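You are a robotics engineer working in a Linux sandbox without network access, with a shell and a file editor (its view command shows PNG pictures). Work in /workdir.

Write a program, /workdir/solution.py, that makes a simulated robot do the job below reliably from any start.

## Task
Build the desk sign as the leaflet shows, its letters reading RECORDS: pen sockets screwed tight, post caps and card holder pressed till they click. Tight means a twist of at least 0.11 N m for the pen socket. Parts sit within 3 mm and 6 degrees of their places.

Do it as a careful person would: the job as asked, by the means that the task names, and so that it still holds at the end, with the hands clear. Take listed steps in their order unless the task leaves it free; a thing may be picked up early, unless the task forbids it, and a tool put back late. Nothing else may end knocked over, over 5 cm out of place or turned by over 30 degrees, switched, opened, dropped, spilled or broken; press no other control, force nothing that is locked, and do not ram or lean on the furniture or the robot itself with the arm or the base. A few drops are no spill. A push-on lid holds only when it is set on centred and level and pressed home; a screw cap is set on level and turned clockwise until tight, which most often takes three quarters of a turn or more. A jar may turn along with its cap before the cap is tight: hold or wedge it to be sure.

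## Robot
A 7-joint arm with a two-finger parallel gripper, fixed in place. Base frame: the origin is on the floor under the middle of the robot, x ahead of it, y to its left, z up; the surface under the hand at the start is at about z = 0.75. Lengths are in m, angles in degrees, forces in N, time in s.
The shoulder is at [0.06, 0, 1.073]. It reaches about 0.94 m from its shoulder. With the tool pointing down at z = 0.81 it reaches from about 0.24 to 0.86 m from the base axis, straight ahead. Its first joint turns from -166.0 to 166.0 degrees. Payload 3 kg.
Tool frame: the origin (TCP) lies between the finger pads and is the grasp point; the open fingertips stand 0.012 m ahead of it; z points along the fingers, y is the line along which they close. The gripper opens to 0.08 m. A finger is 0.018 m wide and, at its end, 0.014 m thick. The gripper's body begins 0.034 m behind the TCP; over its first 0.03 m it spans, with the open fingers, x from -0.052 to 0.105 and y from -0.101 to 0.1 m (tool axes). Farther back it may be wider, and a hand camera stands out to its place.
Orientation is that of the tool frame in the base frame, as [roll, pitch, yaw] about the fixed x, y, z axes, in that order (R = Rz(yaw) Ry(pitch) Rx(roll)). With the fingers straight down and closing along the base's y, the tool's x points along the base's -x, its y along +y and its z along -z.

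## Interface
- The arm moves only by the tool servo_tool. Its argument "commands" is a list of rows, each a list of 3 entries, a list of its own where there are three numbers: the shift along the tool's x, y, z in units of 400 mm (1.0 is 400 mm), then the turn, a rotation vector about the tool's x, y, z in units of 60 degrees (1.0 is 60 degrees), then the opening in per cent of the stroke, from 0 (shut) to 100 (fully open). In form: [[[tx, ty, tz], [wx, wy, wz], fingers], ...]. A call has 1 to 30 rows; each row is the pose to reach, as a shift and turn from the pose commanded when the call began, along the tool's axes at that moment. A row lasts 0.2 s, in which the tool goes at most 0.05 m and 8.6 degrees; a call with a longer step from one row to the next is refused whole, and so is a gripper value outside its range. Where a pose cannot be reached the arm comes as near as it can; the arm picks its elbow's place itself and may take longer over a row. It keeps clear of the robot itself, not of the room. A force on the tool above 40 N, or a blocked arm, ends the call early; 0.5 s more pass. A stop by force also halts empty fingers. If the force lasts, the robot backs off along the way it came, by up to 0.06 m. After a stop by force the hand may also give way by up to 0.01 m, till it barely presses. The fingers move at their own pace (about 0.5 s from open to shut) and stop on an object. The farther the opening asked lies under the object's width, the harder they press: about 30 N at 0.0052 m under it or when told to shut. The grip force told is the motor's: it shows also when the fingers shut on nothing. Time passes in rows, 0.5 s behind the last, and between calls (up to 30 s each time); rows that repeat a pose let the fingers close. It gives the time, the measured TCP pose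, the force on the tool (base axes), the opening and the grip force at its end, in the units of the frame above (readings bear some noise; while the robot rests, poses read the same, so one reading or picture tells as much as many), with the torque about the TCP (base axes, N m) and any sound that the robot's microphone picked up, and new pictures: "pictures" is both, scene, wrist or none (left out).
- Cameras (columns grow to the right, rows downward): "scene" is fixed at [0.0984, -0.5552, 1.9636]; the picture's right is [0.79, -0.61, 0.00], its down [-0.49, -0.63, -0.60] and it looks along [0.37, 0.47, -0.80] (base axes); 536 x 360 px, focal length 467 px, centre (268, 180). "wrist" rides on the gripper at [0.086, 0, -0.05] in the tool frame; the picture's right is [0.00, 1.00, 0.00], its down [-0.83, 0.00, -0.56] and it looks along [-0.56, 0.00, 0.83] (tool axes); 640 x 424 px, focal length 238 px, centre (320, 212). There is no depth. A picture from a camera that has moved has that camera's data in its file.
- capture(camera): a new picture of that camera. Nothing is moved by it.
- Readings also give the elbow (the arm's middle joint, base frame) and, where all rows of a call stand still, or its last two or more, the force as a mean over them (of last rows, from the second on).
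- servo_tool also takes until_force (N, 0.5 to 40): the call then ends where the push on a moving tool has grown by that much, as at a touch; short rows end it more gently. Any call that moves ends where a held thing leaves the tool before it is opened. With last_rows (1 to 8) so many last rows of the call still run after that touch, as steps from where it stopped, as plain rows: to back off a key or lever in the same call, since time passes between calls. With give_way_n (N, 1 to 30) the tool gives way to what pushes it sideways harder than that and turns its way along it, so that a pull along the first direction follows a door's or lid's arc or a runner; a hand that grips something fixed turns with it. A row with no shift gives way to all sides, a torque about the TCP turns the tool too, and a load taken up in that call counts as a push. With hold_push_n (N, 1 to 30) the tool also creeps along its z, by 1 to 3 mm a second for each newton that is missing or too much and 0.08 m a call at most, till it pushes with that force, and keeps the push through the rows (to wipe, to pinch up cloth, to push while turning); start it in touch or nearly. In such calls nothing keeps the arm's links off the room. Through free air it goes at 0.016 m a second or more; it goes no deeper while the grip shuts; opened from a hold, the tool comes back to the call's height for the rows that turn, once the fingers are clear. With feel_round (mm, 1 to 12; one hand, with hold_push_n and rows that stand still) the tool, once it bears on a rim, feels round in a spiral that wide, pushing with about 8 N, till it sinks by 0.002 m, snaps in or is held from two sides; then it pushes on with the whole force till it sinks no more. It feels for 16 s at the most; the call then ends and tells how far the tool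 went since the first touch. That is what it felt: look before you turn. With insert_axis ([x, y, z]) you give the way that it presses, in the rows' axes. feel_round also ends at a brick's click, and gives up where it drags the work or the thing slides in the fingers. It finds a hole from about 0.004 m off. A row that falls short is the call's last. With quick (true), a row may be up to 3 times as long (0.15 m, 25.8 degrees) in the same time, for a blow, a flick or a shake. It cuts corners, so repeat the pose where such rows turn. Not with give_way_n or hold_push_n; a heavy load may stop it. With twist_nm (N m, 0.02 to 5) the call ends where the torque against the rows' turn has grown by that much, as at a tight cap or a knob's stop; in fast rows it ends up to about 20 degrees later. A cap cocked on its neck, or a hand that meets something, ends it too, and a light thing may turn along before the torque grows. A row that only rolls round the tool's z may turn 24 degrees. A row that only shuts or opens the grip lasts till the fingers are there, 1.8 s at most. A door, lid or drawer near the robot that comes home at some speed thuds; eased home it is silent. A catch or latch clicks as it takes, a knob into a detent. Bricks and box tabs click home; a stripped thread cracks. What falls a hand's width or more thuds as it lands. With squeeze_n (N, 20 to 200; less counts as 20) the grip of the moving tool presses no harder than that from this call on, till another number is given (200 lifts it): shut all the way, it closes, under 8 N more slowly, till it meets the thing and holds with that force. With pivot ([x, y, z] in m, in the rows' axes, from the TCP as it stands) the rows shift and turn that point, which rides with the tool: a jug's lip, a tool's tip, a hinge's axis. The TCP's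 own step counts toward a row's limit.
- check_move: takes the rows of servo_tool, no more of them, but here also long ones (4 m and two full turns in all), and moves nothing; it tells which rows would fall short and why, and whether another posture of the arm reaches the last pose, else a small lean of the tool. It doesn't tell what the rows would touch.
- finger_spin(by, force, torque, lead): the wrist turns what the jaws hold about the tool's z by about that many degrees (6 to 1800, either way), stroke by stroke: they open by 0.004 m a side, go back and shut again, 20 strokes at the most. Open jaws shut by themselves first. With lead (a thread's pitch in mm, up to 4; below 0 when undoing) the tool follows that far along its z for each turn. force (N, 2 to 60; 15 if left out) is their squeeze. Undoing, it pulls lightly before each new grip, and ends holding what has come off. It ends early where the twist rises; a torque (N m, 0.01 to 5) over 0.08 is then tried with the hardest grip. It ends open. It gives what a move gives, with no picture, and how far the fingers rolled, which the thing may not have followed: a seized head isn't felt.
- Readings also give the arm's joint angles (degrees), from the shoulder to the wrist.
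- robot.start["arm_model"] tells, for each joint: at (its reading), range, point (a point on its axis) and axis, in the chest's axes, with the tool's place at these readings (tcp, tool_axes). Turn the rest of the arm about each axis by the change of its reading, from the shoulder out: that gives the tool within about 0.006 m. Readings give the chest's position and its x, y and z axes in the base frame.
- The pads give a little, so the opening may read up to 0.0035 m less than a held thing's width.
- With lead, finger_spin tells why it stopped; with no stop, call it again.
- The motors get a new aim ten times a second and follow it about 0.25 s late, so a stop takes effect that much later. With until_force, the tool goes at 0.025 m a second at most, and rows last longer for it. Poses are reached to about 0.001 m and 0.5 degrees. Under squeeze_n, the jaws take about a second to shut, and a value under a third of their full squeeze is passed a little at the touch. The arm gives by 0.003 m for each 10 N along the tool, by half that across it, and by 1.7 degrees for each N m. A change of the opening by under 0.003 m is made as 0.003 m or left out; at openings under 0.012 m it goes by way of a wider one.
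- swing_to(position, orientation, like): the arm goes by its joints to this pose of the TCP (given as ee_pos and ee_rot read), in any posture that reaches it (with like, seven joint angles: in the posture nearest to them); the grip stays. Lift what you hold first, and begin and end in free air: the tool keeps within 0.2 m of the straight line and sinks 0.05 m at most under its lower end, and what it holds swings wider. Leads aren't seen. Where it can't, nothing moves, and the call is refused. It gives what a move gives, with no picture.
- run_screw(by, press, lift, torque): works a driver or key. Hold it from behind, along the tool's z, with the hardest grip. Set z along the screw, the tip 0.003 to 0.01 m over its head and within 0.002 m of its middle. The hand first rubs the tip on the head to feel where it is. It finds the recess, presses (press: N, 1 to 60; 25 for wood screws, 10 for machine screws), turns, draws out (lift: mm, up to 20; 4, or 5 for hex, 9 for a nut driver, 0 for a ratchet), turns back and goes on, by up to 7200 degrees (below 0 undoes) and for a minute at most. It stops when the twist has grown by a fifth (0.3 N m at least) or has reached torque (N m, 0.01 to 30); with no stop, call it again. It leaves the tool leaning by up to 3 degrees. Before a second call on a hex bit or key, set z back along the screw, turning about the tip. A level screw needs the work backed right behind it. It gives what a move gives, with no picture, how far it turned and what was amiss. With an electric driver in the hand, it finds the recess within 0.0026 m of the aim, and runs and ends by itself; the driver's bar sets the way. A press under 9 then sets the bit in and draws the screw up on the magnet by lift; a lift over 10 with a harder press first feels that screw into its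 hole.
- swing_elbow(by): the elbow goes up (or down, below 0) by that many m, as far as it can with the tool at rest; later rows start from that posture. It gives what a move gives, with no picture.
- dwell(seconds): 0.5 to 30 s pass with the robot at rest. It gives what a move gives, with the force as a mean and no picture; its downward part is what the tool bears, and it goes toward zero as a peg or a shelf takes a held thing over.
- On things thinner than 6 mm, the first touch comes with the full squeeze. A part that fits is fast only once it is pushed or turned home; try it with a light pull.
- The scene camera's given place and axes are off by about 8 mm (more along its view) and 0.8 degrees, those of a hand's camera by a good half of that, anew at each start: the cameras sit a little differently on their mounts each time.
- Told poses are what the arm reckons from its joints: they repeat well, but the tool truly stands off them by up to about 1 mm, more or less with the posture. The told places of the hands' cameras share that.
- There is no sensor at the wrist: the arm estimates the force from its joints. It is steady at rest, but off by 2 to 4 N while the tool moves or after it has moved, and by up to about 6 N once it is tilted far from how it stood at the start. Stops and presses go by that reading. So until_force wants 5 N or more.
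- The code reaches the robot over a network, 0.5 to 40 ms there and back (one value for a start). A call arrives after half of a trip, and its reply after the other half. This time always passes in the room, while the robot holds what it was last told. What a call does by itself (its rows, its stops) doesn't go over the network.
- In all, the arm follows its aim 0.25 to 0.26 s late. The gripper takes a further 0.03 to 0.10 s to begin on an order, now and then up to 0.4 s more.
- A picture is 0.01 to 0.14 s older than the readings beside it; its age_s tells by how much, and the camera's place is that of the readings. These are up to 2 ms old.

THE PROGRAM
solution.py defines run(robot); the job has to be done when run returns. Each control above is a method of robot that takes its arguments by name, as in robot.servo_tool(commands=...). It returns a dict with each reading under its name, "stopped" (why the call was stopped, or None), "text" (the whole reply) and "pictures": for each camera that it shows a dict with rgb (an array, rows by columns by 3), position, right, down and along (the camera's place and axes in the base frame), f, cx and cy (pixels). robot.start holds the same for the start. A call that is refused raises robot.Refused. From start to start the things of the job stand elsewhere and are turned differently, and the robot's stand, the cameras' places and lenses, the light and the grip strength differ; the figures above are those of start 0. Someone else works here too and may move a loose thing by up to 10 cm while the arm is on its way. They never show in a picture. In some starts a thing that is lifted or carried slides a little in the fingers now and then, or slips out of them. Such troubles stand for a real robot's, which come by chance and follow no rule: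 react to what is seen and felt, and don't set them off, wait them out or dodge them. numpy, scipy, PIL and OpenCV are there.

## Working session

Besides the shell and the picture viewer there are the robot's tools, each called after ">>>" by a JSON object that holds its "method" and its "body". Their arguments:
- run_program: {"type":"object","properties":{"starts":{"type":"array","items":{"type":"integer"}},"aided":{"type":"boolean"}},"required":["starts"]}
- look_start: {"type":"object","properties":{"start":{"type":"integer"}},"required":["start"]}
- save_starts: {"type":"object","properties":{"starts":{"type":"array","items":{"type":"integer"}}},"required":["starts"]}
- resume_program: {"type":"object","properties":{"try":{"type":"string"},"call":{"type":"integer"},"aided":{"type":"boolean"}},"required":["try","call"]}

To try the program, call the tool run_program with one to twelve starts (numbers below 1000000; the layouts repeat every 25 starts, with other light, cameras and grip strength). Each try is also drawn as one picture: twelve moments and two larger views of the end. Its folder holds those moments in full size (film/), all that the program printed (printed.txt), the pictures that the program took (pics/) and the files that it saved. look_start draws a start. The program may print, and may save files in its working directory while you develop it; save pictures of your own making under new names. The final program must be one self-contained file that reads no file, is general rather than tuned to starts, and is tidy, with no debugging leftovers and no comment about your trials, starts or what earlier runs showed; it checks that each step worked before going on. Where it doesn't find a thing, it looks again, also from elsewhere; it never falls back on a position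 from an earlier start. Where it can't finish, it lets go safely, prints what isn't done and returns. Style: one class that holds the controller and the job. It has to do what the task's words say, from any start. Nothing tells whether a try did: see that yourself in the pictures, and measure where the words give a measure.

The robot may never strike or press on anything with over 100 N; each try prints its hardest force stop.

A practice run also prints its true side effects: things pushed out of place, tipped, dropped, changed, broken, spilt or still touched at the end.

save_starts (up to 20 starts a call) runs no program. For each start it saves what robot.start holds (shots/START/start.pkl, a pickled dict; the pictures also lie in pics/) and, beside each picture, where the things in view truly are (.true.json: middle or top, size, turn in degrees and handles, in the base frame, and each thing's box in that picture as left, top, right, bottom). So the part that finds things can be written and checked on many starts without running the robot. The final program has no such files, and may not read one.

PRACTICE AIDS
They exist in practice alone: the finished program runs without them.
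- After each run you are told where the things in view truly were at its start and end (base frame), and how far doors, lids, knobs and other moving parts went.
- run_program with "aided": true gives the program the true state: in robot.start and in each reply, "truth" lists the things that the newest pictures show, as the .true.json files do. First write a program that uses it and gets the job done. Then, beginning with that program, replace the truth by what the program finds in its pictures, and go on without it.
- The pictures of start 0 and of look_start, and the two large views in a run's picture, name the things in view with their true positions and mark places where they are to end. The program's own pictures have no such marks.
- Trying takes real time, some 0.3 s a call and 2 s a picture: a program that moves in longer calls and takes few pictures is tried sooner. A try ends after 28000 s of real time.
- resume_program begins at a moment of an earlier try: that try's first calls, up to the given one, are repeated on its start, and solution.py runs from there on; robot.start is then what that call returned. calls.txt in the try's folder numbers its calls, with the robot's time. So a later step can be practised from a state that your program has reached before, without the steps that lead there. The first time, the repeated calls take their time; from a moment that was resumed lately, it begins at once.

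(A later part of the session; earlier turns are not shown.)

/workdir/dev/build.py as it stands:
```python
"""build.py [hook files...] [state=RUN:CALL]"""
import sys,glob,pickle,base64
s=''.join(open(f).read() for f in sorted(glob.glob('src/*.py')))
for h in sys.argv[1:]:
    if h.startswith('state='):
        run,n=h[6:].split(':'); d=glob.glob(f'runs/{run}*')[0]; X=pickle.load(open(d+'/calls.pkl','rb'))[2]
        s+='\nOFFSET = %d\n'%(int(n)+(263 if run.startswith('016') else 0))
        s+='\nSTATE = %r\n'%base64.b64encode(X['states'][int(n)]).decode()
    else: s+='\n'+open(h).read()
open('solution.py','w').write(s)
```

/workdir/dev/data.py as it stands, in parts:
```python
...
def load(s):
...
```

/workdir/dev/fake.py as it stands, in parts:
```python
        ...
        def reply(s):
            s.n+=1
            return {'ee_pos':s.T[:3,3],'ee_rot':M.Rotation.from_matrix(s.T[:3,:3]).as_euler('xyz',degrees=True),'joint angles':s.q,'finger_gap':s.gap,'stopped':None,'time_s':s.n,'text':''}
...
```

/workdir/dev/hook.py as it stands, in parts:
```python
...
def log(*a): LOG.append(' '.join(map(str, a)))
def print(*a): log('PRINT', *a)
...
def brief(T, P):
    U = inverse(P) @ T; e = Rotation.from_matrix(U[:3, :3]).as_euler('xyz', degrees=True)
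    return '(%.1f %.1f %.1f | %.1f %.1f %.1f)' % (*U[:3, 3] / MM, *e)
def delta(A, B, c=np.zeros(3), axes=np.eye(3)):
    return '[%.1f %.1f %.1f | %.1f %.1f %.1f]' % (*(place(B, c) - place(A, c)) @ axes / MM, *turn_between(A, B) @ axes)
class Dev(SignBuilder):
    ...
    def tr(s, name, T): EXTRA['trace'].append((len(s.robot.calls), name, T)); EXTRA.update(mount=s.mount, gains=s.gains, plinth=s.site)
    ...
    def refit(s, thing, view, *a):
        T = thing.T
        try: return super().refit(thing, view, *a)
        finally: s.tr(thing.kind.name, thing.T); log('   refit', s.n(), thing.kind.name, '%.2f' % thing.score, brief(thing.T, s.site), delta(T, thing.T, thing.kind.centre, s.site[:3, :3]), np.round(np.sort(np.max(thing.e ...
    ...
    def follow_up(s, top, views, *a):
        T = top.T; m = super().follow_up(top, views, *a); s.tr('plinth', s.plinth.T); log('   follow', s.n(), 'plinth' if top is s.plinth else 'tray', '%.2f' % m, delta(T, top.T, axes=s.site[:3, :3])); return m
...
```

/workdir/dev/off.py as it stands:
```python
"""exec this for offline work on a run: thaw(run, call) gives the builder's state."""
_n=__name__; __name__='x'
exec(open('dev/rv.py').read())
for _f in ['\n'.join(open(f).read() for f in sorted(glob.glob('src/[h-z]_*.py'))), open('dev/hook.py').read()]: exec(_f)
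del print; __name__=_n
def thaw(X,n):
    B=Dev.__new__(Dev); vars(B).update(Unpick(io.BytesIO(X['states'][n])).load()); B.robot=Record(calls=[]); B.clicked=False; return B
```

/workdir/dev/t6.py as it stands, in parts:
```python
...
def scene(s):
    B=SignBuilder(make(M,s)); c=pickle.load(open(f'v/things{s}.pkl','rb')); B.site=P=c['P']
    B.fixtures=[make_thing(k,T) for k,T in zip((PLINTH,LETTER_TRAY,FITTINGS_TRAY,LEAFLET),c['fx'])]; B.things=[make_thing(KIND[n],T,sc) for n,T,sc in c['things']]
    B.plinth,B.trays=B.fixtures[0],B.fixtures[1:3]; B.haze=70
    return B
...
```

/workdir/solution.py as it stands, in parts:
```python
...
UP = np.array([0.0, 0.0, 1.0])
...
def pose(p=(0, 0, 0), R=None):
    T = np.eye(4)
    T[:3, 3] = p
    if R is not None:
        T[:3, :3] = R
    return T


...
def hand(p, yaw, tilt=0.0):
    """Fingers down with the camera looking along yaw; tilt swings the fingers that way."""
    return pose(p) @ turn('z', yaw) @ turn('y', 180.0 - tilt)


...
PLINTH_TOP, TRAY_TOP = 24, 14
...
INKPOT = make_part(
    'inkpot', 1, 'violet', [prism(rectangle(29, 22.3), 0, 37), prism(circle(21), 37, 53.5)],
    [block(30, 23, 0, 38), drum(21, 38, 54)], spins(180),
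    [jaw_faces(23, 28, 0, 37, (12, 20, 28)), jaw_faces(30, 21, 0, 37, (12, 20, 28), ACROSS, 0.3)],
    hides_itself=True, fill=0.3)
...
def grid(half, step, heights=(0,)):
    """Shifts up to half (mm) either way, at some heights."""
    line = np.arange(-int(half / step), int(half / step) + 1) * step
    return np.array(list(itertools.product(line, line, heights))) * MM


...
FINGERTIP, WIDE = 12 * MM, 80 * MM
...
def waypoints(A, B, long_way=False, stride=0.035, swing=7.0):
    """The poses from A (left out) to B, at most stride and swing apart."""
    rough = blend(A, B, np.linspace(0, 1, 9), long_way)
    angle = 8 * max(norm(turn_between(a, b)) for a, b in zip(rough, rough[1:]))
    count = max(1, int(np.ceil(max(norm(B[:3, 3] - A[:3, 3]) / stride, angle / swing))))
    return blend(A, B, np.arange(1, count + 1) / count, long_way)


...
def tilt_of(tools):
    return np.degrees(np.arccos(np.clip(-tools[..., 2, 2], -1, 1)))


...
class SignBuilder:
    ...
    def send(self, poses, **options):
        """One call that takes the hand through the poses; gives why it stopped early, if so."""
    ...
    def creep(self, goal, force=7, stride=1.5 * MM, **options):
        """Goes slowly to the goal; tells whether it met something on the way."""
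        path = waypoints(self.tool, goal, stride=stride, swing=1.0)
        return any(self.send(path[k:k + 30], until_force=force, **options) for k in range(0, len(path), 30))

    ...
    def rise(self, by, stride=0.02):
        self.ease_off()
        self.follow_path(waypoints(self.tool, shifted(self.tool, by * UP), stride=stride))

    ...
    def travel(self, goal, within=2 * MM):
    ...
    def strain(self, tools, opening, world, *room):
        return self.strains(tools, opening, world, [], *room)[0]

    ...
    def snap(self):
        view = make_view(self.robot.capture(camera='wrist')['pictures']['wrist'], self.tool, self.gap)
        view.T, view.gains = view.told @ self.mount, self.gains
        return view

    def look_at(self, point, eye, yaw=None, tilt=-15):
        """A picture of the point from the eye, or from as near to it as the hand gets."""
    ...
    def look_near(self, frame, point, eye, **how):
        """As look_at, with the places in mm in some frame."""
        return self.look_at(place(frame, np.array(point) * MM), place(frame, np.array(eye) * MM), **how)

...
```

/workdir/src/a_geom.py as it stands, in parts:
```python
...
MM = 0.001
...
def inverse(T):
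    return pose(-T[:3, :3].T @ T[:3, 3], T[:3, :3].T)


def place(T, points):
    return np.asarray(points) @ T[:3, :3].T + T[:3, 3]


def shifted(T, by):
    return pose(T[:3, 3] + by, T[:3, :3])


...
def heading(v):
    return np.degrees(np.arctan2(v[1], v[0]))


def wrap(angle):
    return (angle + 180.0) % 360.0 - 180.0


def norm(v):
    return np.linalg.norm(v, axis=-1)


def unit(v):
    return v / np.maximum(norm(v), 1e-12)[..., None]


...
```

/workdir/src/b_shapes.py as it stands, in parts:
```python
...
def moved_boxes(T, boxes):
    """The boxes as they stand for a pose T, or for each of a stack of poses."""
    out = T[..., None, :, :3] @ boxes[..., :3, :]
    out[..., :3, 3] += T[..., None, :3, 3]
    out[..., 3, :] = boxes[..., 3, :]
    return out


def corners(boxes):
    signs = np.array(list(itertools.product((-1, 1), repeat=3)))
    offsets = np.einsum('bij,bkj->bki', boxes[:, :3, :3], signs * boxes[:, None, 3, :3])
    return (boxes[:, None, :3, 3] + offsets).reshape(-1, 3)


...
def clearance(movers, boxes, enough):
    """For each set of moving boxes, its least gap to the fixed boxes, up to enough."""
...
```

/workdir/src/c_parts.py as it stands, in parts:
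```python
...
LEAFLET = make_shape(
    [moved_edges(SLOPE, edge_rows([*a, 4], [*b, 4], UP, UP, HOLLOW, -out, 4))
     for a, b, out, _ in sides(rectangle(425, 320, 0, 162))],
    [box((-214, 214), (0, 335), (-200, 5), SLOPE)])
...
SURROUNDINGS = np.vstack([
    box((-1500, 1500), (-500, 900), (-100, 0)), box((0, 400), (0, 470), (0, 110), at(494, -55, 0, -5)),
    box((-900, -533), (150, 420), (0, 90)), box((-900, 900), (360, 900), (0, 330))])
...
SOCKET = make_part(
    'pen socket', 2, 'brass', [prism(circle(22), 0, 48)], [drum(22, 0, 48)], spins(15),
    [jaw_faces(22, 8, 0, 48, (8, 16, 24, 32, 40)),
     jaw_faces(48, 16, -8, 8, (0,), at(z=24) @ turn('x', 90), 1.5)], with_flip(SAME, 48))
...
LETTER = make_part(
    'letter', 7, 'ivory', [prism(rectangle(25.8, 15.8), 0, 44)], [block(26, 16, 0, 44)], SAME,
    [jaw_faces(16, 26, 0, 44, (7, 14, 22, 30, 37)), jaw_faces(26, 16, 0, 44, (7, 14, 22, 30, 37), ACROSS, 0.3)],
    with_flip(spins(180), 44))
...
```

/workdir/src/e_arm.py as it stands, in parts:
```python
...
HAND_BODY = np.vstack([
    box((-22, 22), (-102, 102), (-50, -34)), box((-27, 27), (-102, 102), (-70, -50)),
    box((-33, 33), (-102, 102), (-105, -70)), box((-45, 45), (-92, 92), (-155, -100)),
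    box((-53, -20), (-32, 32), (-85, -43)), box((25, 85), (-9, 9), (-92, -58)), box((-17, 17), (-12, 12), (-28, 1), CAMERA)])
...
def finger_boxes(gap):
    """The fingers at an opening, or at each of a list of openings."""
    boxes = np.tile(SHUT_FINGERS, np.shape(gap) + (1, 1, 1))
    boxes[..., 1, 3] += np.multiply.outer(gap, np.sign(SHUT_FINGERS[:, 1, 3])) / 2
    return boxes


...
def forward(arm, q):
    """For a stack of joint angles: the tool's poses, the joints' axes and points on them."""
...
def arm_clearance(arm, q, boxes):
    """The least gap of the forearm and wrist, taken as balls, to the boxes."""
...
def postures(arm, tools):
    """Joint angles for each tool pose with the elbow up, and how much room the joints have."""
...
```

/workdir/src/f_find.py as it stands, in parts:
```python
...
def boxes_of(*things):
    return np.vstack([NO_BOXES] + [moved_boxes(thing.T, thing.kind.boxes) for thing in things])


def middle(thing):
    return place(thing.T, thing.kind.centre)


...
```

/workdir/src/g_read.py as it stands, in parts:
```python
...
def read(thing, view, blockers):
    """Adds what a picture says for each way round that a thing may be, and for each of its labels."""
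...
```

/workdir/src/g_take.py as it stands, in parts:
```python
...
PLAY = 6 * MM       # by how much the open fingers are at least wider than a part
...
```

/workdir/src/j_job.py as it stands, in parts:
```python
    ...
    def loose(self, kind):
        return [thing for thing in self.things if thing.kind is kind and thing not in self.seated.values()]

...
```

View /workdir/v/b.png

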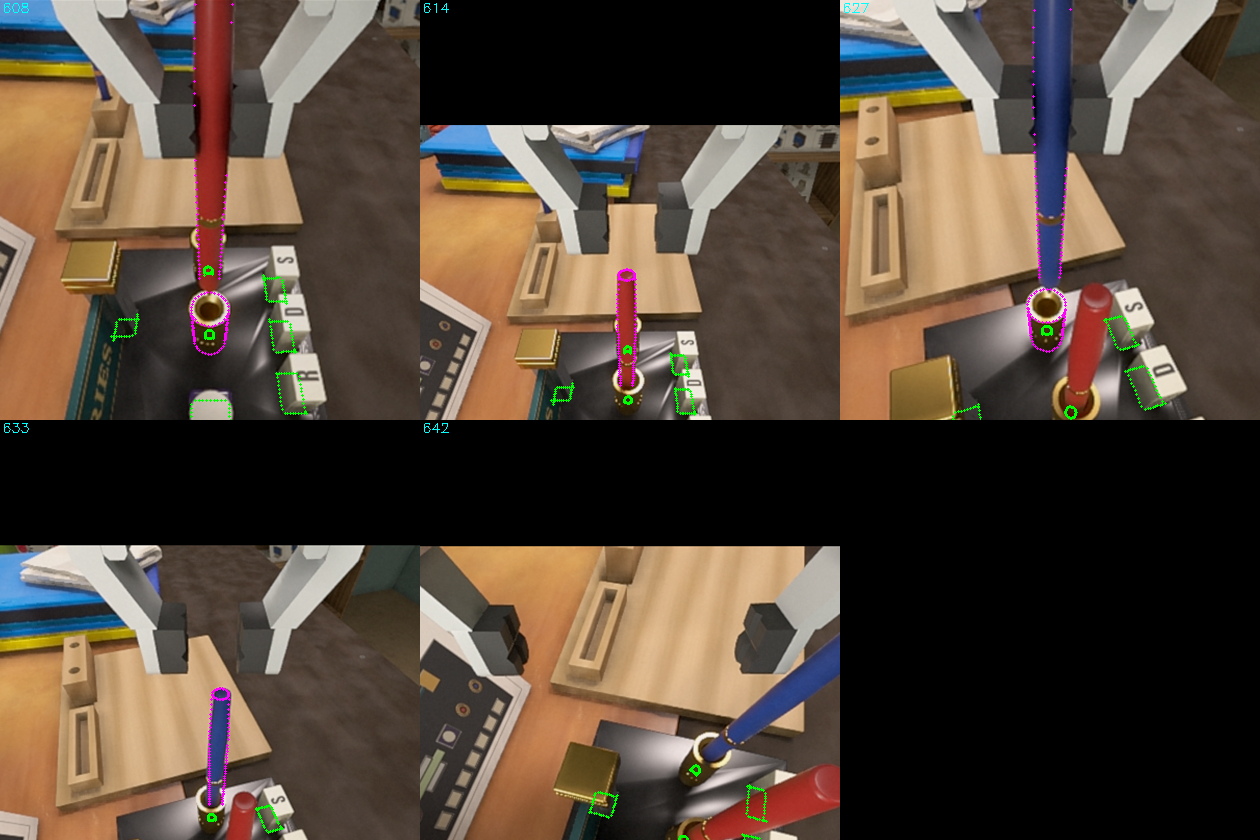

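View /workdir/v/a.png

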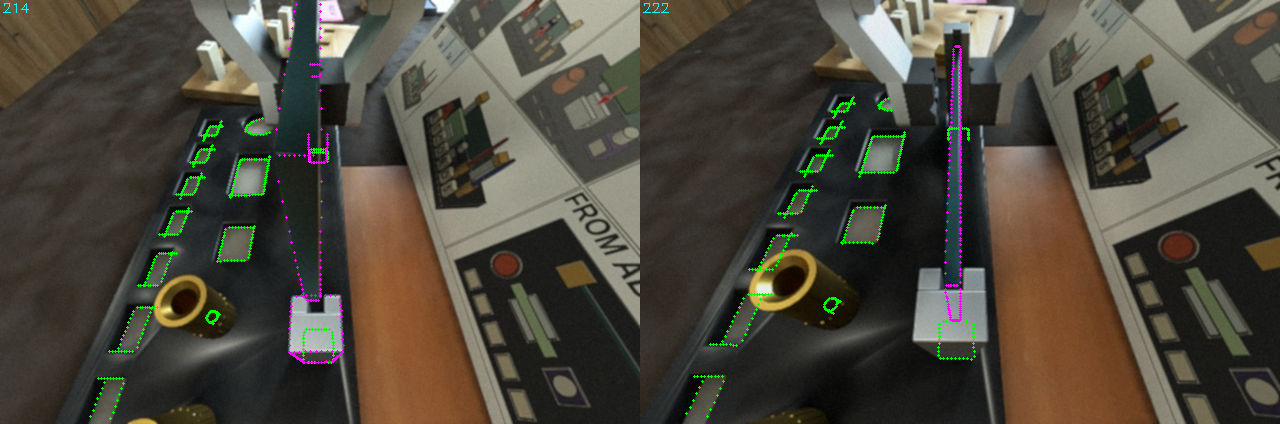

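```bash
cd /workdir && cat dev/fake.py | head -30; cat > dev/t7.py <<'E'
# best possible margin of a straddling grip on the hard things, by kind of obstacle
_n2=__name__; __name__='y'
exec(open('dev/t6.py').read()); __name__=_n2
def scene2(s):
    if os.path.exists(f'v/state{s}.pkl'):
        return thaw({'states':{0:open(f'v/state{s}.pkl','rb').read()}},0)
    return scene(s)
def tools_of(t,P):
    c=middle(t); R=(Rotation.from_euler('z',P[:,:1],degrees=True)*Rotation.from_euler('x',P[:,2:3],degrees=True)*Rotation.from_euler('y',180-P[:,1:2],degrees=True)).as_matrix()
    T=np.tile(np.eye(4),(len(P),1,1)); T[:,:3,:3]=R; T[:,:3,3]=c-np.einsum('nij,nj->ni',R,np.c_[P[:,3],0*P[:,3],P[:,4]]*MM); return T
def margins(B,t,P,groups):
    T=tools_of(t,P); ax=np.abs(T[:,:3,1]@t.T[:3,2]); op=np.minimum(48*ax+22*np.sqrt(1-ax**2),(22+30*ax)/np.sqrt(1-ax**2+1e-6))*MM+PLAY
    fb=moved_boxes(T,finger_boxes(op)); hb=moved_boxes(T,HAND_BODY); out={}
    for n,g in groups.items():
        out['f:'+n]=clearance(fb,g,.02)/MM+3; out['b:'+n]=clearance(hb,g,.02)/MM
    q,sp=postures(B.arm,T); w=forward(B.arm,q)[0]; out['ik']=np.where(sp>-90,sp,-10-norm((w-T)[:,:3,3])/MM)
    out['arm']=arm_clearance(B.arm,q,np.vstack(list(groups.values())))/MM
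    return T,op,out
LO,HI=np.array([-999,-60,-20,-6,-4]),np.array([999,60,20,6,9])
def optimise(B,t,groups):
    r=np.random.default_rng(0); P=r.uniform([0,*LO[1:]],[360,*HI[1:]],(1500,5)); sc=np.array([20,12,8,4,4.])
    for it in range(7):
        T,op,m=margins(B,t,P,groups); v=np.min(list(m.values()),0); o=np.argsort(-v)
        if it==6: break
        el=P[o[:60 if it<3 else 15]]; P=np.vstack([el,np.clip(el[r.integers(len(el),size=600)]+r.normal(size=(600,5))*sc*.65**it,LO,HI)])
    k=o[0]; return v[k],P[k],op[k],{n:round(float(x[k]),0) for n,x in m.items() if x[k]<v[k]+2.5}
if __name__=='__main__':
  for s in map(int,sys.argv[1:]):
    B=scene2(s)
    for t in B.loose(SOCKET):
        p=place(inverse(B.site),middle(t))/MM
        if p[1]<60 or abs(t.T[2,2])>.9: continue
        sur=moved_boxes(B.site,SURROUNDINGS); lf=[f for f in B.fixtures if f.kind is LEAFLET]
        G={'desk':sur[:1],'keep':sur[1:],'leaf':boxes_of(*lf),'tray':boxes_of(*B.trays,B.plinth)}
        a=heading((inverse(B.site)@t.T)[:3,2])%180; tr=inverse(B.site)@B.trays[1].T; L=inverse(B.site)@lf[0].T
        print(s,'at %.0f %.0f %.0f axis %.0f r %.3f'%(*p,a,norm(middle(t)[:2]-B.arm.points[0][:2])),'tray %.0f %.0f %.0f'%(*tr[:2,3]/MM,heading(tr[:3,0])),'leaf %.0f %.0f %.0f'%(*L[:2,3]/MM,heading(L[:3,0])))
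        for name,more in (('bare',{}),('all',{o.kind.name+str(k):boxes_of(o) for k,o in enumerate(B.things) if o is not t and norm(middle(o)-middle(t))<.22})):
            v,P,op,m=optimise(B,t,{**G,**more}); print('     %s %.1f yaw %.0f tilt %.0f lean %.0f open %.0f'%(name,v,wrap(P[0]-heading(B.site[:3,0])),P[1],P[2],op/MM),m,flush=True)
            if v<0: break
E
cat > dev/savestate.py <<'E'
import sys,pickle,glob,re
for d in sorted(glob.glob('runs/0[1-9][0-9]_start*')):
    if int(d[5:8])<int(sys.argv[1]): continue
    try: X=pickle.load(open(d+'/calls.pkl','rb'))[2]
    except Exception as e: continue
    n=min(X.get('states',{}) or [0])
    if 30<n<80: open('v/state%d.pkl'%(int(d.split('start')[1])%25),'wb').write(X['states'][n]); print(d,n)
E
python dev/savestate.py 18; export OMP_NUM_THREADS=1; (python dev/t7.py 2 5 10 11 12 13 > v/o1.txt 2>&1 & python dev/t7.py 15 18 19 21 23 > v/o2.txt 2>&1; wait); cat v/o1.txt v/o2.txt
```

```text
"""A kinematic stand-in for the robot, to catch plain errors."""
import pickle, numpy as np
def make(M, start):
    class Fake:
        class Refused(Exception): pass
        def __init__(s):
            s.start=pickle.load(open(f'shots/{start}/start.pkl','rb')); s.arm=M.arm_model(s.start); s.q=np.array(s.start['joint angles']); s.gap=.08; s.n=0
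            s.T=M.forward(s.arm,s.q[None])[0][0]
        def reply(s):
            s.n+=1
            return {'ee_pos':s.T[:3,3],'ee_rot':M.Rotation.from_matrix(s.T[:3,:3]).as_euler('xyz',degrees=True),'joint angles':s.q,'finger_gap':s.gap,'stopped':None,'time_s':s.n,'text':''}
        def servo_tool(s,commands,**k):
            P=np.array([s.T@M.pose(np.array(c[0])*.4,M.Rotation.from_rotvec(np.array(c[1])*60,degrees=True).as_matrix()) for c in commands]); assert len(P)<=30
            for a,b in zip([s.T,*P],P): assert M.norm((a-b)[:3,3])<.05 and M.norm(M.turn_between(a,b))<8.6,(a,b)
            s.q=M.follow(s.arm,[s.q],P[:,None])[0][-1,0]; s.T=P[-1]; return s.reply()
        def swing_elbow(s,by): s.q=M.postures(s.arm,[s.T])[0][0]; print('elbow',round(by,3)); return s.reply()
        def capture(s,camera): return {'pictures':{'wrist':s.start['pictures']['wrist']}}
    return Fake()
runs/018_start1 53
runs/018_start12 50
runs/018_start4 48
2 at 313 158 11 axis 23 r 0.875 tray 320 -10 3 leaf -19 146 -0
     bare 4.8 yaw -105 tilt -29 lean 6 open 57 {'f:desk': 5.0, 'b:tray': 5.0, 'ik': 7.0}
     all -5.5 yaw -87 tilt -18 lean 20 open 59 {'f:desk': -5.0, 'ik': -4.0}
5 at 226 175 11 axis 99 r 0.841 tray 325 15 -0 leaf -13 156 0
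     bare 1.0 yaw 135 tilt 14 lean -7 open 52 {'f:desk': 1.0, 'f:leaf': 1.0, 'f:tray': 1.0, 'ik': 3.0}
     all -3.3 yaw -86 tilt -13 lean 1 open 31 {'f:leaf': -3.0, 'b:card pack0': -1.0, 'ik': -3.0}
10 at 250 193 11 axis 122 r 0.862 tray 324 15 -0 leaf -12 156 0
     bare 2.4 yaw -70 tilt -31 lean 4 open 35 {'b:tray': 2.0, 'ik': 2.0}
     all -1.8 yaw -98 tilt -27 lean -10 open 53 {'b:leaf': 0.0, 'b:card pack0': -1.0, 'b:blue pen5': 0.0, 'ik': -2.0}
11 at 432 68 24 axis 1 r 0.729 tray 325 15 -0 leaf -12 156 0
     bare -1.2 yaw 126 tilt -21 lean -12 open 58 {'b:keep': -1.0, 'f:tray': -1.0, 'b:tray': -0.0}
12 at 362 136 11 axis 1 r 0.861 tray 323 1 4 leaf -11 155 -0
     bare 2.0 yaw 90 tilt 19 lean -10 open 57 {'f:desk': 2.0, 'b:tray': 2.0, 'ik': 3.0}
     all -12.3 yaw -171 tilt -38 lean -1 open 32 {'f:tray': -11.0, 'b:tray': -12.0, 'b:card pack0': -12.0, 'b:blue pen2': -10.0, 'ik': -12.0}
13 at 231 186 11 axis 61 r 0.809 tray 325 13 -0 leaf -13 156 -0
     bare 4.1 yaw 158 tilt 24 lean -4 open 57 {'f:desk': 5.0, 'f:leaf': 5.0, 'b:leaf': 5.0, 'b:tray': 4.0, 'ik': 4.0}
     all -1.0 yaw -101 tilt -18 lean -19 open 38 {'f:desk': -1.0, 'f:leaf': -1.0, 'b:leaf': 0.0, 'b:tray': 0.0, 'b:card pack1': 0.0}
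15 at 322 204 10 axis 121 r 0.891 tray 324 -4 2 leaf -18 149 -0
     bare 6.6 yaw -108 tilt -40 lean 1 open 57 {'f:desk': 7.0, 'b:leaf': 9.0, 'b:tray': 7.0, 'ik': 7.0}
     all -3.7 yaw -112 tilt -36 lean 10 open 57 {'b:leaf': -4.0, 'b:blue pen3': -3.0, 'b:pen socket18': -2.0, 'ik': -3.0}
15 at 223 197 11 axis 41 r 0.842 tray 324 -4 2 leaf -18 149 -0
     bare -2.5 yaw 145 tilt 24 lean -10 open 58 {'f:desk': -2.0, 'f:leaf': -2.0, 'b:leaf': -1.0, 'b:tray': -1.0, 'ik': -3.0}
18 at 420 179 11 axis 91 r 0.884 tray 325 14 0 leaf -11 156 -0
     bare -5.2 yaw -101 tilt -27 lean 20 open 35 {'b:tray': -5.0, 'ik': -4.0}
19 at 233 190 11 axis 12 r 0.831 tray 325 14 0 leaf -13 155 -0
     bare 0.7 yaw 147 tilt 16 lean -8 open 55 {'f:desk': 1.0, 'b:leaf': 1.0, 'b:tray': 1.0}
     all -4.3 yaw 141 tilt 18 lean -6 open 57 {'f:leaf': -3.0, 'b:leaf': -3.0, 'b:tray': -3.0, 'b:card pack0': -4.0}
21 at 235 161 11 axis 166 r 0.755 tray 324 16 0 leaf -12 154 0
     bare 3.6 yaw 115 tilt 22 lean 6 open 57 {'f:desk': 4.0, 'f:leaf': 4.0, 'f:tray': 4.0, 'b:tray': 6.0}
     all 2.9 yaw 105 tilt 3 lean 9 open 59 {'f:desk': 3.0, 'f:leaf': 4.0, 'b:leaf': 3.0, 'f:tray': 3.0, 'b:card pack0': 3.0}
21 at 319 211 10 axis 11 r 0.826 tray 324 16 0 leaf -12 154 0
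     bare 9.3 yaw -94 tilt -14 lean 0 open 58 {'f:desk': 9.0, 'ik': 12.0}
     all 9.3 yaw -96 tilt -15 lean 0 open 58 {'f:desk': 9.0}
23 at 261 174 11 axis 169 r 0.817 tray 325 16 0 leaf -13 155 0
     bare 8.8 yaw 101 tilt 9 lean -0 open 59 {'f:desk': 9.0}
     all 2.0 yaw 90 tilt 5 lean -1 open 57 {'b:leaf': 3.0, 'b:card pack0': 3.0, 'f:pen socket18': 2.0}
23 at 296 202 11 axis 61 r 0.859 tray 325 16 0 leaf -13 155 0
     bare 5.4 yaw -68 tilt -34 lean 4 open 57 {'f:desk': 5.0, 'b:tray': 6.0, 'ik': 8.0}
     all -0.6 yaw -73 tilt -26 lean 6 open 56 {'f:pen socket17': -1.0, 'ik': 0.0}
```

```bash
cd /workdir && cat > dev/t8.py <<'E'
_n3=__name__; __name__='y'
exec(open('dev/t7.py').read()); __name__=_n3
for s in map(int,sys.argv[1:]):
  for sh in (45,110):
    B=scene2(s); top=B.trays[1]
    load=[t for t in B.things if (np.abs(place(inverse(top.T),middle(t))[:2])<top.kind.boxes[0,3,:2]).all()]
    hard=[t for t in B.loose(SOCKET) if place(inverse(B.site),middle(t))[1]>.06 and abs(t.T[2,2])<.9]
    for t in load+[top]: t.T=shifted(t.T,-sh*MM*B.site[:3,1])
    for t in hard:
        p=place(inverse(B.site),middle(t))/MM
        sur=moved_boxes(B.site,SURROUNDINGS); lf=[f for f in B.fixtures if f.kind is LEAFLET]
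        G={'desk':sur[:1],'keep':sur[1:],'leaf':boxes_of(*lf),'tray':boxes_of(*B.trays,B.plinth)}
        more={o.kind.name+str(k):boxes_of(o) for k,o in enumerate(B.things) if o is not t and norm(middle(o)-middle(t))<.25}
        v,P,op,m=optimise(B,t,{**G,**more}); print(s,sh,'at %.0f %.0f'%tuple(p[:2]),' %.1f yaw %.0f tilt %.0f lean %.0f open %.0f'%(v,wrap(P[0]-heading(B.site[:3,0])),P[1],P[2],op/MM),m,flush=True)
E
export OMP_NUM_THREADS=1; (python dev/t8.py 2 5 10 11 12 13 > v/o1.txt 2>&1 & python dev/t8.py 15 18 19 21 23 > v/o2.txt 2>&1; wait); cat v/o1.txt v/o2.txt; ls runs/018_start12/pics | head -30 | tr '\n' ' '; grep -n capture runs/018_start12/calls.txt | head -24 | cut -c1-30 | tr '\n' ' '
```

```text
2 45 at 313 158  5.4 yaw -121 tilt -29 lean 2 open 52 {'f:desk': 8.0, 'b:leaf': 5.0, 'b:blue pen5': 5.0, 'ik': 5.0}
2 110 at 313 158  9.3 yaw -114 tilt -32 lean -0 open 55 {'f:desk': 9.0, 'b:leaf': 9.0}
5 45 at 226 175  1.1 yaw 138 tilt 15 lean -8 open 53 {'f:desk': 1.0, 'f:leaf': 1.0}
5 110 at 226 175  2.3 yaw -44 tilt -43 lean 2 open 52 {'f:desk': 2.0, 'f:leaf': 3.0}
10 45 at 250 193  7.0 yaw -73 tilt -37 lean 4 open 36 {'f:desk': 7.0}
10 110 at 250 193  8.5 yaw -71 tilt -47 lean 1 open 35 {'f:desk': 9.0}
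11 45 at 432 23  -5.2 yaw 132 tilt 1 lean -20 open 56 {'b:keep': -5.0, 'f:tray': -4.0, 'b:red pen1': -5.0}
11 110 at 432 -42  3.6 yaw 78 tilt 28 lean 11 open 58 {'b:keep': 4.0, 'f:tray': 4.0, 'b:red pen1': 4.0, 'ik': 4.0}
12 45 at 362 136  -0.0 yaw -92 tilt -17 lean 12 open 58 {'f:desk': 0.0, 'b:red pen1': 1.0, 'ik': -0.0, 'arm': 2.0}
12 110 at 362 136  9.4 yaw 46 tilt 26 lean -0 open 55 {'f:desk': 9.0, 'b:blue pen2': 9.0}
13 45 at 231 186  4.6 yaw 143 tilt 17 lean -2 open 56 {'f:desk': 5.0, 'f:leaf': 5.0, 'b:leaf': 6.0}
13 110 at 231 186  5.1 yaw -33 tilt -49 lean 2 open 55 {'f:desk': 5.0, 'b:desk': 6.0, 'f:leaf': 5.0, 'ik': 5.0}
15 45 at 322 204  4.2 yaw -109 tilt -37 lean 0 open 57 {'f:desk': 4.0, 'ik': 5.0, 'arm': 6.0}
15 45 at 223 197  -2.0 yaw 142 tilt 25 lean -8 open 58 {'f:desk': -2.0, 'f:leaf': -2.0, 'ik': -0.0}
15 110 at 322 204  6.7 yaw -112 tilt -41 lean -1 open 58 {'f:desk': 8.0, 'b:leaf': 7.0, 'ik': 7.0}
15 110 at 223 197  -1.9 yaw 141 tilt 22 lean -9 open 58 {'f:desk': -2.0, 'f:leaf': -2.0, 'b:leaf': -2.0}
18 45 at 420 179  -4.7 yaw -134 tilt -32 lean 11 open 55 {'f:desk': -5.0, 'b:red pen4': -3.0, 'b:blue pen5': -4.0, 'ik': -3.0, 'arm': -4.0}
18 110 at 420 179  6.0 yaw -144 tilt -39 lean 1 open 58 {'f:desk': 6.0, 'ik': 7.0, 'arm': 6.0}
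19 45 at 233 190  2.4 yaw 146 tilt 21 lean -7 open 56 {'f:desk': 2.0, 'f:leaf': 2.0, 'b:card pack0': 4.0, 'ik': 3.0}
19 110 at 233 190  2.5 yaw 139 tilt 19 lean -5 open 57 {'f:desk': 3.0, 'f:leaf': 2.0, 'b:leaf': 4.0, 'ik': 3.0}
21 45 at 235 161  9.3 yaw 141 tilt 15 lean -0 open 44 {'f:desk': 9.0, 'f:leaf': 9.0, 'b:leaf': 10.0, 'b:card pack0': 10.0}
21 45 at 319 211  9.3 yaw -94 tilt -15 lean -0 open 58 {'f:desk': 9.0, 'ik': 12.0}
21 110 at 235 161  9.8 yaw -12 tilt -11 lean -0 open 29 {'f:desk': 10.0, 'b:leaf': 10.0}
21 110 at 319 211  9.3 yaw -96 tilt -14 lean 0 open 58 {'f:desk': 9.0}
23 45 at 261 174  4.6 yaw 156 tilt 1 lean -5 open 36 {'f:desk': 5.0, 'b:leaf': 6.0, 'b:card pack0': 5.0, 'f:pen socket18': 7.0, 'ik': 5.0}
23 45 at 296 202  2.1 yaw -147 tilt -18 lean -11 open 46 {'f:desk': 2.0, 'b:leaf': 2.0, 'ik': 2.0}
23 110 at 261 174  7.0 yaw 166 tilt 2 lean -6 open 30 {'f:desk': 7.0, 'b:leaf': 8.0, 'ik': 8.0}
23 110 at 296 202  6.5 yaw 98 tilt 31 lean 1 open 52 {'f:desk': 8.0, 'b:desk': 7.0, 'b:leaf': 7.0, 'f:pen socket17': 7.0}
000_scene.json 000_scene.png 000_wrist.json 000_wrist.png 003_wrist.json 003_wrist.png 006_wrist.json 006_wrist.png 009_wrist.json 009_wrist.png 012_wrist.json 012_wrist.png 015_wrist.json 015_wrist.png 018_wrist.json 018_wrist.png 020_wrist.json 020_wrist.png 023_wrist.json 023_wrist.png 026_wrist.json 026_wrist.png 029_wrist.json 029_wrist.png 035_wrist.json 035_wrist.png 039_wrist.json 039_wrist.png 042_wrist.json 042_wrist.png 3:3 4.8 s capture 5:5 7.3 s capture 8:8 11.2 s capture 10:10 14.4 s capture 13:13 18.4 s capture 15:15 21.6 s capture 17:17 24.7 s capture 19:19 26.7 s capture 22:22 29.6 s capture 24:24 32.8 s capture 29:29 46.5 s capture 32:32 48.8 s capture 35:35 51.9 s capture 38:38 56.3 s capture 40:40 58.5 s capture 43:43 62.0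 s capture 45:45 64.0 s capture 48:48 67.9 s capture 50:50 69.9 s capture 54:54 91.9 s capture 57:57 98.8 s capture 60:60 102.7 s capture 65:65 108.5 s capture 70:70 115.5 s capture 
```

```bash
cd /workdir && rm -f v/a.png; python dev/rv.py 018_start12 full=1 dots=0 38 40 43 131
```

```text
(no output)
```

View /workdir/v/a.png

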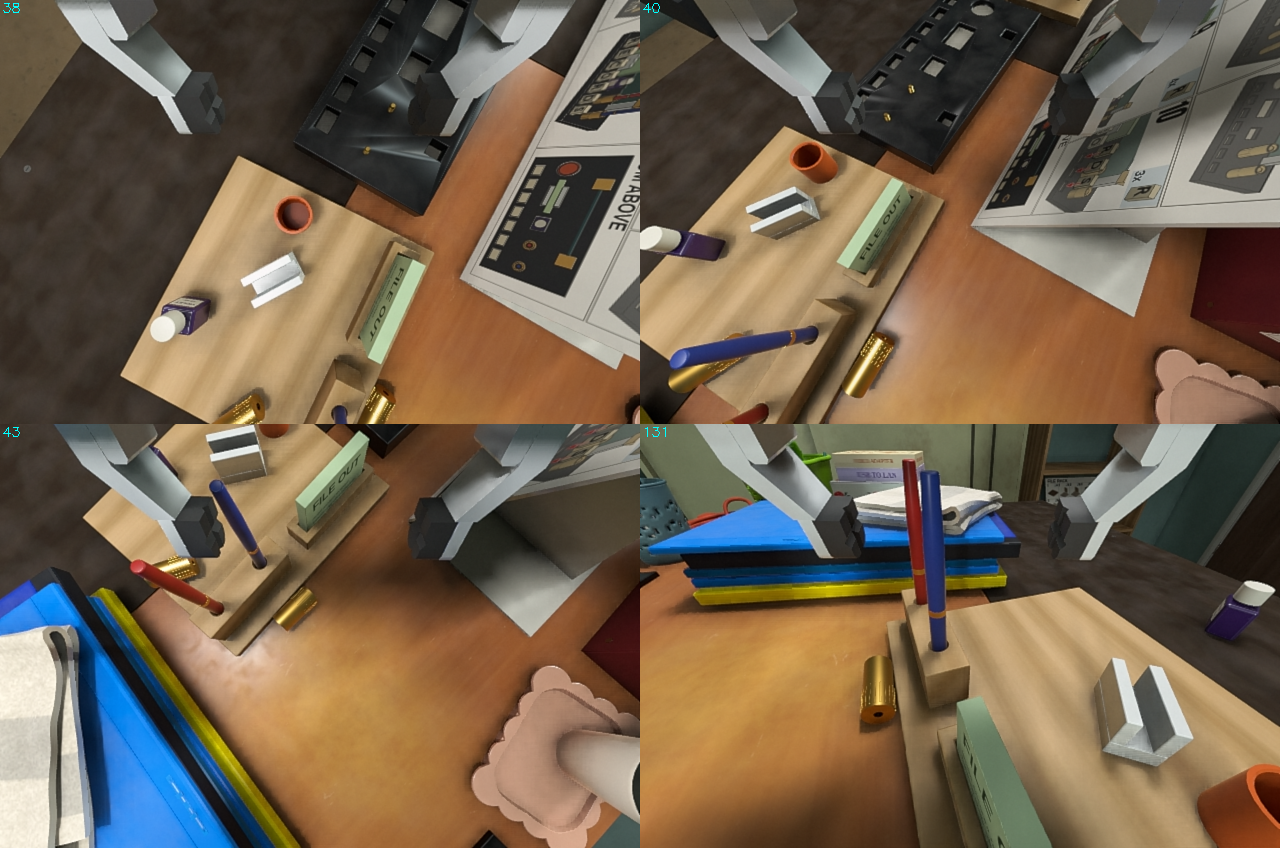

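```bash
cd /workdir && cat > dev/x20.py <<'E'
def presses(points, tilts):
    tools = np.array([hand((0, 0, 0), yaw, tilt) @ pose((np.sign(tilt) * 9 * MM, 0, -FINGERTIP)) for yaw in range(0, 360, 15) for tilt in tilts])
    tools = np.tile(tools, (len(points), 1, 1, 1)); tools[..., :3, 3] += points[:, None]
    return tools.reshape(-1, 4, 4)
def slide(B, tool, by, force, opening, n):
    B.opening = opening
    B.travel(shifted(tool, 0.012 * UP), 1 * MM)
    B.snap()
    B.creep(shifted(tool, -5 * MM * UP), 5, 1 * MM)
    log('touch', delta(tool, B.tool))
    ax = (-B.tool[2, :3]).tolist()
    B.send([B.tool] * 6, hold_push_n=force, insert_axis=ax); log('pressed', delta(tool, B.tool))
    for k in range(n):
        B.send(waypoints(B.tool, shifted(B.tool, by / n), stride=3 * MM), hold_push_n=force, insert_axis=ax); log('moved', delta(tool, B.tool, axes=B.site[:3, :3]), B.reply['torque'])
    B.rise(0.04)
    return B.snap()
def EXPERIMENT(B):
    top = B.trays[1]
    tools = presses(place(top.T, grid(60, 20, (TRAY_TOP,))), (0,))
    world = B.world()
    cost = B.strain(tools + pose(5 * MM * UP) - np.eye(4), WIDE, world, 15 * MM, 4 * MM) + norm((tools - top.T)[:, :2, 3]) / 0.05
    tool = tools[cost.argmin()]; log('tray tool', brief(tool, top.T), cost.min())
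    by = -0.11 * B.site[:3, 1]
    load = [t for t in B.things if (np.abs(place(inverse(top.T), middle(t))[:2]) < top.kind.boxes[0, 3, :2]).all()]
    ink = next(t for t in B.things if t.kind is INKPOT); by = -0.075 * B.site[:3, 1]
    slide(B, tool, by, 20, WIDE, 3)
    for t in load + [top]: t.T = shifted(t.T, by)
    v = B.look_near(top.T, (0, 0, 0), (0, -60, 260)); B.follow_up(top, [v])
    s = B.loose(SOCKET)[0]
    axis = s.T[:3, 2] * np.sign(-s.T[:3, 2] @ B.site[:3, 0]); by = 0.06 * axis
    tools = presses(middle(s)[None] + 11 * MM * UP, range(-45, 46, 5))
    cost = (tilt_of(tools) / 30) ** 2 + sum(B.strain(tools + pose(k * by) - np.eye(4), 0.0, B.world(s), 6 * MM, 2 * MM) for k in (0, 0.5, 1))
    tool = tools[cost.argmin()]; log('socket tool', brief(tool, B.site), cost.min(), brief(s.T, B.site))
    if np.isfinite(cost.min()):
        v = slide(B, tool, by, 7, 0.0, 3)
        s.T = shifted(s.T, by); B.refit(s, v, 30)
        B.refit(s, B.look_at(middle(s), middle(s) + 0.2 * UP), 20)
E
python dev/build.py dev/hook.py dev/x20.py state=018_start12:128; grep -n "OFFSET =" solution.py
```

```text
1913:LOG, EXTRA, STATE, EXPERIMENT, OFFSET = [], {'trace': [], 'states': {}}, None, None, 0
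2043:OFFSET = 128
```

>>> {"method": "resume_program", "body": {"try": "018_start12", "call": 128}}

```text
start 12: the program ran to its end; ended at 328 s after 13 calls; force stops 0; side effects: none; picture: runs/019_start12/film.png
truly, at the start (base frame, m): sign plinth middle [0.685, -0.04, 0.766], turned -90.0 degrees; letter block middle [0.615, 0.315, 0.78], turned -90.0 degrees; letter block middle [0.68, 0.285, 0.78], turned -90.0 degrees; letter block middle [0.512, 0.195, 0.772], turned -127.0 degrees; letter block middle [0.615, 0.375, 0.78], turned -90.0 degrees; letter block middle [0.68, 0.225, 0.78], turned -90.0 degrees; letter block middle [0.68, 0.345, 0.78], turned -90.0 degrees; letter block middle [0.615, 0.255, 0.78], turned -90.0 degrees; grooved post middle [0.748, 0.38, 0.802], turned -90.0 degrees; grooved post middle [0.748, 0.325, 0.802], turned -90.0 degrees; name plate middle [0.8, 0.285, 0.788], turned -90.0 degrees; red desk pen middle [0.778, -0.455, 0.834], turned -86.0 degrees; blue desk pen middle [0.774, -0.395, 0.834], turned -86.0 degrees; clip pot middle [0.649, -0.267, 0.781], turned 25.0 degrees; card pack middle [0.767, -0.292, 0.794], turned -86.0 degrees; violet inkpot middle [0.607, -0.403, 0.791], turned -158.0 degrees
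truly, at the end (base frame, m): sign plinth middle [0.684, -0.04, 0.766], turned -90.0 degrees; letter block middle [0.615, 0.315, 0.78], turned -90.0 degrees; letter block middle [0.68, 0.285, 0.78], turned -90.0 degrees; letter block middle [0.512, 0.195, 0.772], turned -127.0 degrees; letter block middle [0.615, 0.375, 0.78], turned -90.0 degrees; letter block middle [0.68, 0.225, 0.78], turned -90.0 degrees; letter block middle [0.68, 0.345, 0.78], turned -90.0 degrees; letter block middle [0.615, 0.255, 0.78], turned -90.0 degrees; grooved post middle [0.748, 0.38, 0.802], turned -90.0 degrees; grooved post middle [0.748, 0.325, 0.802], turned -90.0 degrees; name plate middle [0.8, 0.285, 0.788], turned -90.0 degrees; red desk pen middle [0.7, -0.458, 0.834], turned -86.0 degrees; blue desk pen middle [0.698, -0.401, 0.834], turned -86.0 degrees; clip pot middle [0.576, -0.269, 0.781], turned 25.0 degrees; card pack middle [0.694, -0.294, 0.794], turned -86.0 degrees; violet inkpot middle [0.467, -0.401, 0.777], turned -150.0 degrees
calls 141 cpu 1
```

```bash
cd /workdir; cut -c1-220 runs/019_start12/log.txt
```

```text
tray tool (-20.0 -0.0 26.0 | 180.0 0.0 -108.9) 2.766390785470595
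     #132 servo_ until_for=5 z 25.8 F [-0.8, 0.4, 1.6] gap 79.8 row 16: touch 
touch [0.4 -0.0 -0.2 | 0.0 0.1 -0.2]
     #133 servo_ hold_push=20 z 25.8 F [-9.3, 5.1, 19.9] gap 79.8  
pressed [0.4 -0.0 -0.2 | -0.0 0.0 -0.2]
     #134 servo_ hold_push=20 z 26.1 F [2.9, 0.5, 18.2] gap 79.8  
moved [1.9 -19.8 0.1 | 0.6 -0.2 -0.2] [0.23, 0.41, -0.06]
     #135 servo_ hold_push=20 z 26.3 F [8.3, -0.4, 18.3] gap 79.8  
moved [2.4 -42.9 0.3 | 0.8 -0.2 -0.2] [0.15, 0.32, -0.13]
     #136 servo_ hold_push=20 z 26.1 F [11.8, -2.6, 19.8] gap 79.8  
moved [2.4 -66.9 0.1 | 0.9 -0.2 -0.2] [0.18, 0.28, -0.25]
   follow #141 tray 0.61 [1.0 1.7 -0.0 | 0.0 -0.0 0.0]
socket tool (362.2 151.2 24.0 | -180.0 -45.0 -90.1) inf (338.2 135.8 10.9 | 90.0 -0.0 91.1)
calls 141 cpu 1
```

```bash
cd /workdir && python - <<'E'
s=open('dev/x20.py').read()
s=s[:s.index('def EXPERIMENT')]+'''
def drag_test(B, s, by, force, tilts):
    top = middle(s) + (corners(boxes_of(s))[:, 2].max() - middle(s)[2]) * UP
    tools = presses(top[None], tilts)
    cost = (tilt_of(tools) / 30) ** 2 + sum(B.strain(tools + pose(k * by) - np.eye(4), 0.0, B.world(s), 6 * MM, 2 * MM) for k in (0, 0.5, 1))
    tool = tools[cost.argmin()]; log('TOOL', s.kind.name, brief(tool, B.site), cost.min(), brief(s.T, B.site), by @ B.site[:3, :3])
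    if np.isfinite(cost.min()):
        v = slide(B, tool, by, force, 0.0, 2)
        s.T = shifted(s.T, by); B.refit(s, v, 30)
        B.refit(s, B.look_at(middle(s), middle(s) + 0.2 * UP), 30)
def EXPERIMENT(B):
    s = min(B.loose(SOCKET), key=lambda t: middle(t)[0])
    axis = lambda: s.T[:3, 2] * np.sign(-s.T[:3, 2] @ B.site[:3, 0])
    B.refit(s, B.look_at(middle(s), middle(s) + 0.2 * UP), 20)
    drag_test(B, s, 0.035 * axis(), 7, range(-45, 46, 5))
    drag_test(B, s, -0.03 * axis(), 7, (-25, 25))
    drag_test(B, s, 0.025 * np.cross(UP, axis()), 7, (0,))
    s = min(B.loose(LETTER), key=lambda t: middle(t)[0])
    B.refit(s, B.look_at(middle(s), middle(s) + 0.2 * UP), 20)
    drag_test(B, s, -0.04 * s.T[:3, 0], 7, (0,))
'''
open('dev/x21.py','w').write(s)
E
python dev/build.py dev/hook.py dev/x21.py state=018_start12:50
```

```text
(no output)
```

>>> {"method": "resume_program", "body": {"try": "018_start12", "call": 50}}

```text
start 12: the program ran to its end; ended at 98 s after 18 calls; force stops 0; side effects: none; picture: runs/020_start12/film.png
truly, at the start (base frame, m): sign plinth middle [0.685, -0.04, 0.766], turned -90.0 degrees; letter block middle [0.615, 0.315, 0.78], turned -90.0 degrees; letter block middle [0.68, 0.285, 0.78], turned -90.0 degrees; letter block middle [0.512, 0.195, 0.772], turned -127.0 degrees; letter block middle [0.615, 0.375, 0.78], turned -90.0 degrees; letter block middle [0.68, 0.225, 0.78], turned -90.0 degrees; letter block middle [0.68, 0.345, 0.78], turned -90.0 degrees; letter block middle [0.615, 0.255, 0.78], turned -90.0 degrees; grooved post middle [0.748, 0.38, 0.802], turned -90.0 degrees; grooved post middle [0.748, 0.325, 0.802], turned -90.0 degrees; name plate middle [0.8, 0.285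, 0.788], turned -90.0 degrees; red desk pen middle [0.778, -0.455, 0.834], turned -86.0 degrees; blue desk pen middle [0.774, -0.395, 0.834], turned -86.0 degrees; clip pot middle [0.649, -0.267, 0.781], turned 25.0 degrees; card pack middle [0.767, -0.292, 0.794], turned -86.0 degrees; violet inkpot middle [0.607, -0.403, 0.791], turned -158.0 degrees
truly, at the end (base frame, m): sign plinth middle [0.685, -0.04, 0.766], turned -90.0 degrees; letter block middle [0.615, 0.315, 0.78], turned -90.0 degrees; letter block middle [0.68, 0.285, 0.78], turned -90.0 degrees; letter block middle [0.488, 0.164, 0.772], turned -127.0 degrees; letter block middle [0.615, 0.375, 0.78], turned -90.0 degrees; letter block middle [0.68, 0.225, 0.78], turned -90.0 degrees; letter block middle [0.68, 0.345, 0.78], turned -90.0 degrees; letter block middle [0.615, 0.255, 0.78], turned -90.0 degrees; grooved post middle [0.748, 0.38, 0.802], turned -90.0 degrees; grooved post middle [0.748, 0.325, 0.802], turned -90.0 degrees; name plate middle [0.8, 0.285, 0.788], turned -90.0 degrees; red desk pen middle [0.778, -0.455, 0.834], turned -86.0 degrees; blue desk pen middle [0.774, -0.395, 0.834], turned -86.0 degrees; clip pot middle [0.649, -0.267, 0.781], turned 25.0 degrees; card pack middle [0.767, -0.292, 0.794], turned -86.0 degrees; violet inkpot middle [0.607, -0.403, 0.791], turned -158.0 degrees
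calls 68 cpu 1
```

```bash
cd /workdir; cut -c1-200 runs/020_start12/log.txt
```

```text
   refit #53 pen socket 0.88 (448.6 6.5 24.9 | 90.0 0.0 -115.9) [0.5 0.0 0.0 | -0.0 -0.0 0.4] [ 0.1 -0. ]
TOOL pen socket (427.1 31.8 37.9 | -180.0 -45.0 -90.1) inf (448.6 6.5 24.9 | 90.0 0.0 -115.9) [-3.14772109e-02  1.53031107e-02  3.54789154e-08]
TOOL pen socket (427.1 30.2 42.8 | -180.0 -25.0 -90.1) inf (448.6 6.5 24.9 | 90.0 0.0 -115.9) [ 2.69804665e-02 -1.31169520e-02 -3.04104989e-08]
TOOL pen socket (427.1 17.0 47.8 | -180.0 0.0 -90.1) inf (448.6 6.5 24.9 | 90.0 0.0 -115.9) [-1.09307933e-02 -2.24837221e-02 -3.08246510e-07]
   refit #56 letter 1.00 (-235.7 -171.7 -0.0 | -0.0 -0.0 142.6) [-0.1 0.3 0.0 | -0.0 -0.0 1.4] [7.6 3.2]
TOOL letter (-235.7 -171.7 56.0 | -180.0 0.0 -75.1) 0.5743820960737367 (-235.7 -171.7 -0.0 | -0.0 -0.0 142.6) [ 3.17868040e-02 -2.42816617e-02 -1.22601778e-07]
     #60 servo_ until_for=5 z 56.2 F [0.3, 0.6, 1.7] gap 0.0 row 15: touch 
touch [0.4 -0.9 0.2 | -0.3 -0.1 -0.3]
     #61 servo_ hold_push=7 z 56.2 F [-1.2, -0.3, 6.2] gap 0.0  
pressed [0.7 -0.7 0.2 | -0.2 0.0 -0.2]
     #62 servo_ hold_push=7 z 55.9 F [-0.1, 0.9, 6.6] gap 0.0  
moved [15.6 -10.9 -0.1 | 0.2 -0.1 -0.2] [0.17, 0.18, -0.07]
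     #63 servo_ hold_push=7 z 56.1 F [0.6, 0.9, 6.1] gap 0.0  
moved [31.1 -22.6 0.1 | 0.1 -0.2 -0.2] [0.25, 0.52, -0.04]
   refit #66 letter 0.97 (-204.0 -196.7 -0.0 | -0.0 -0.0 142.8) [-0.0 -0.7 -0.0 | 0.0 0.0 0.2] [10.2  4.4]
   refit #68 letter 1.00 (-203.8 -196.2 -0.0 | -0.0 -0.0 142.8) [0.2 0.5 0.0 | 0.0 0.0 0.0] [12.6  5.1]
calls 68 cpu 1
```

```bash
cd /workdir && python - <<'E'
s=open('dev/x21.py').read()
s=s[:s.index("    s = min(B.loose(LETTER)")]+"    drag_test(B, s, 0.03 * unit(np.cross(UP, axis()) + axis()), 7, (-25, 25))\n    drag_test(B, s, -0.04 * axis(), 7, (-40, 40))\n"
open('dev/x21.py','w').write(s)
E
python dev/build.py dev/hook.py dev/x21.py state=018_start12:87
```

```text
(no output)
```

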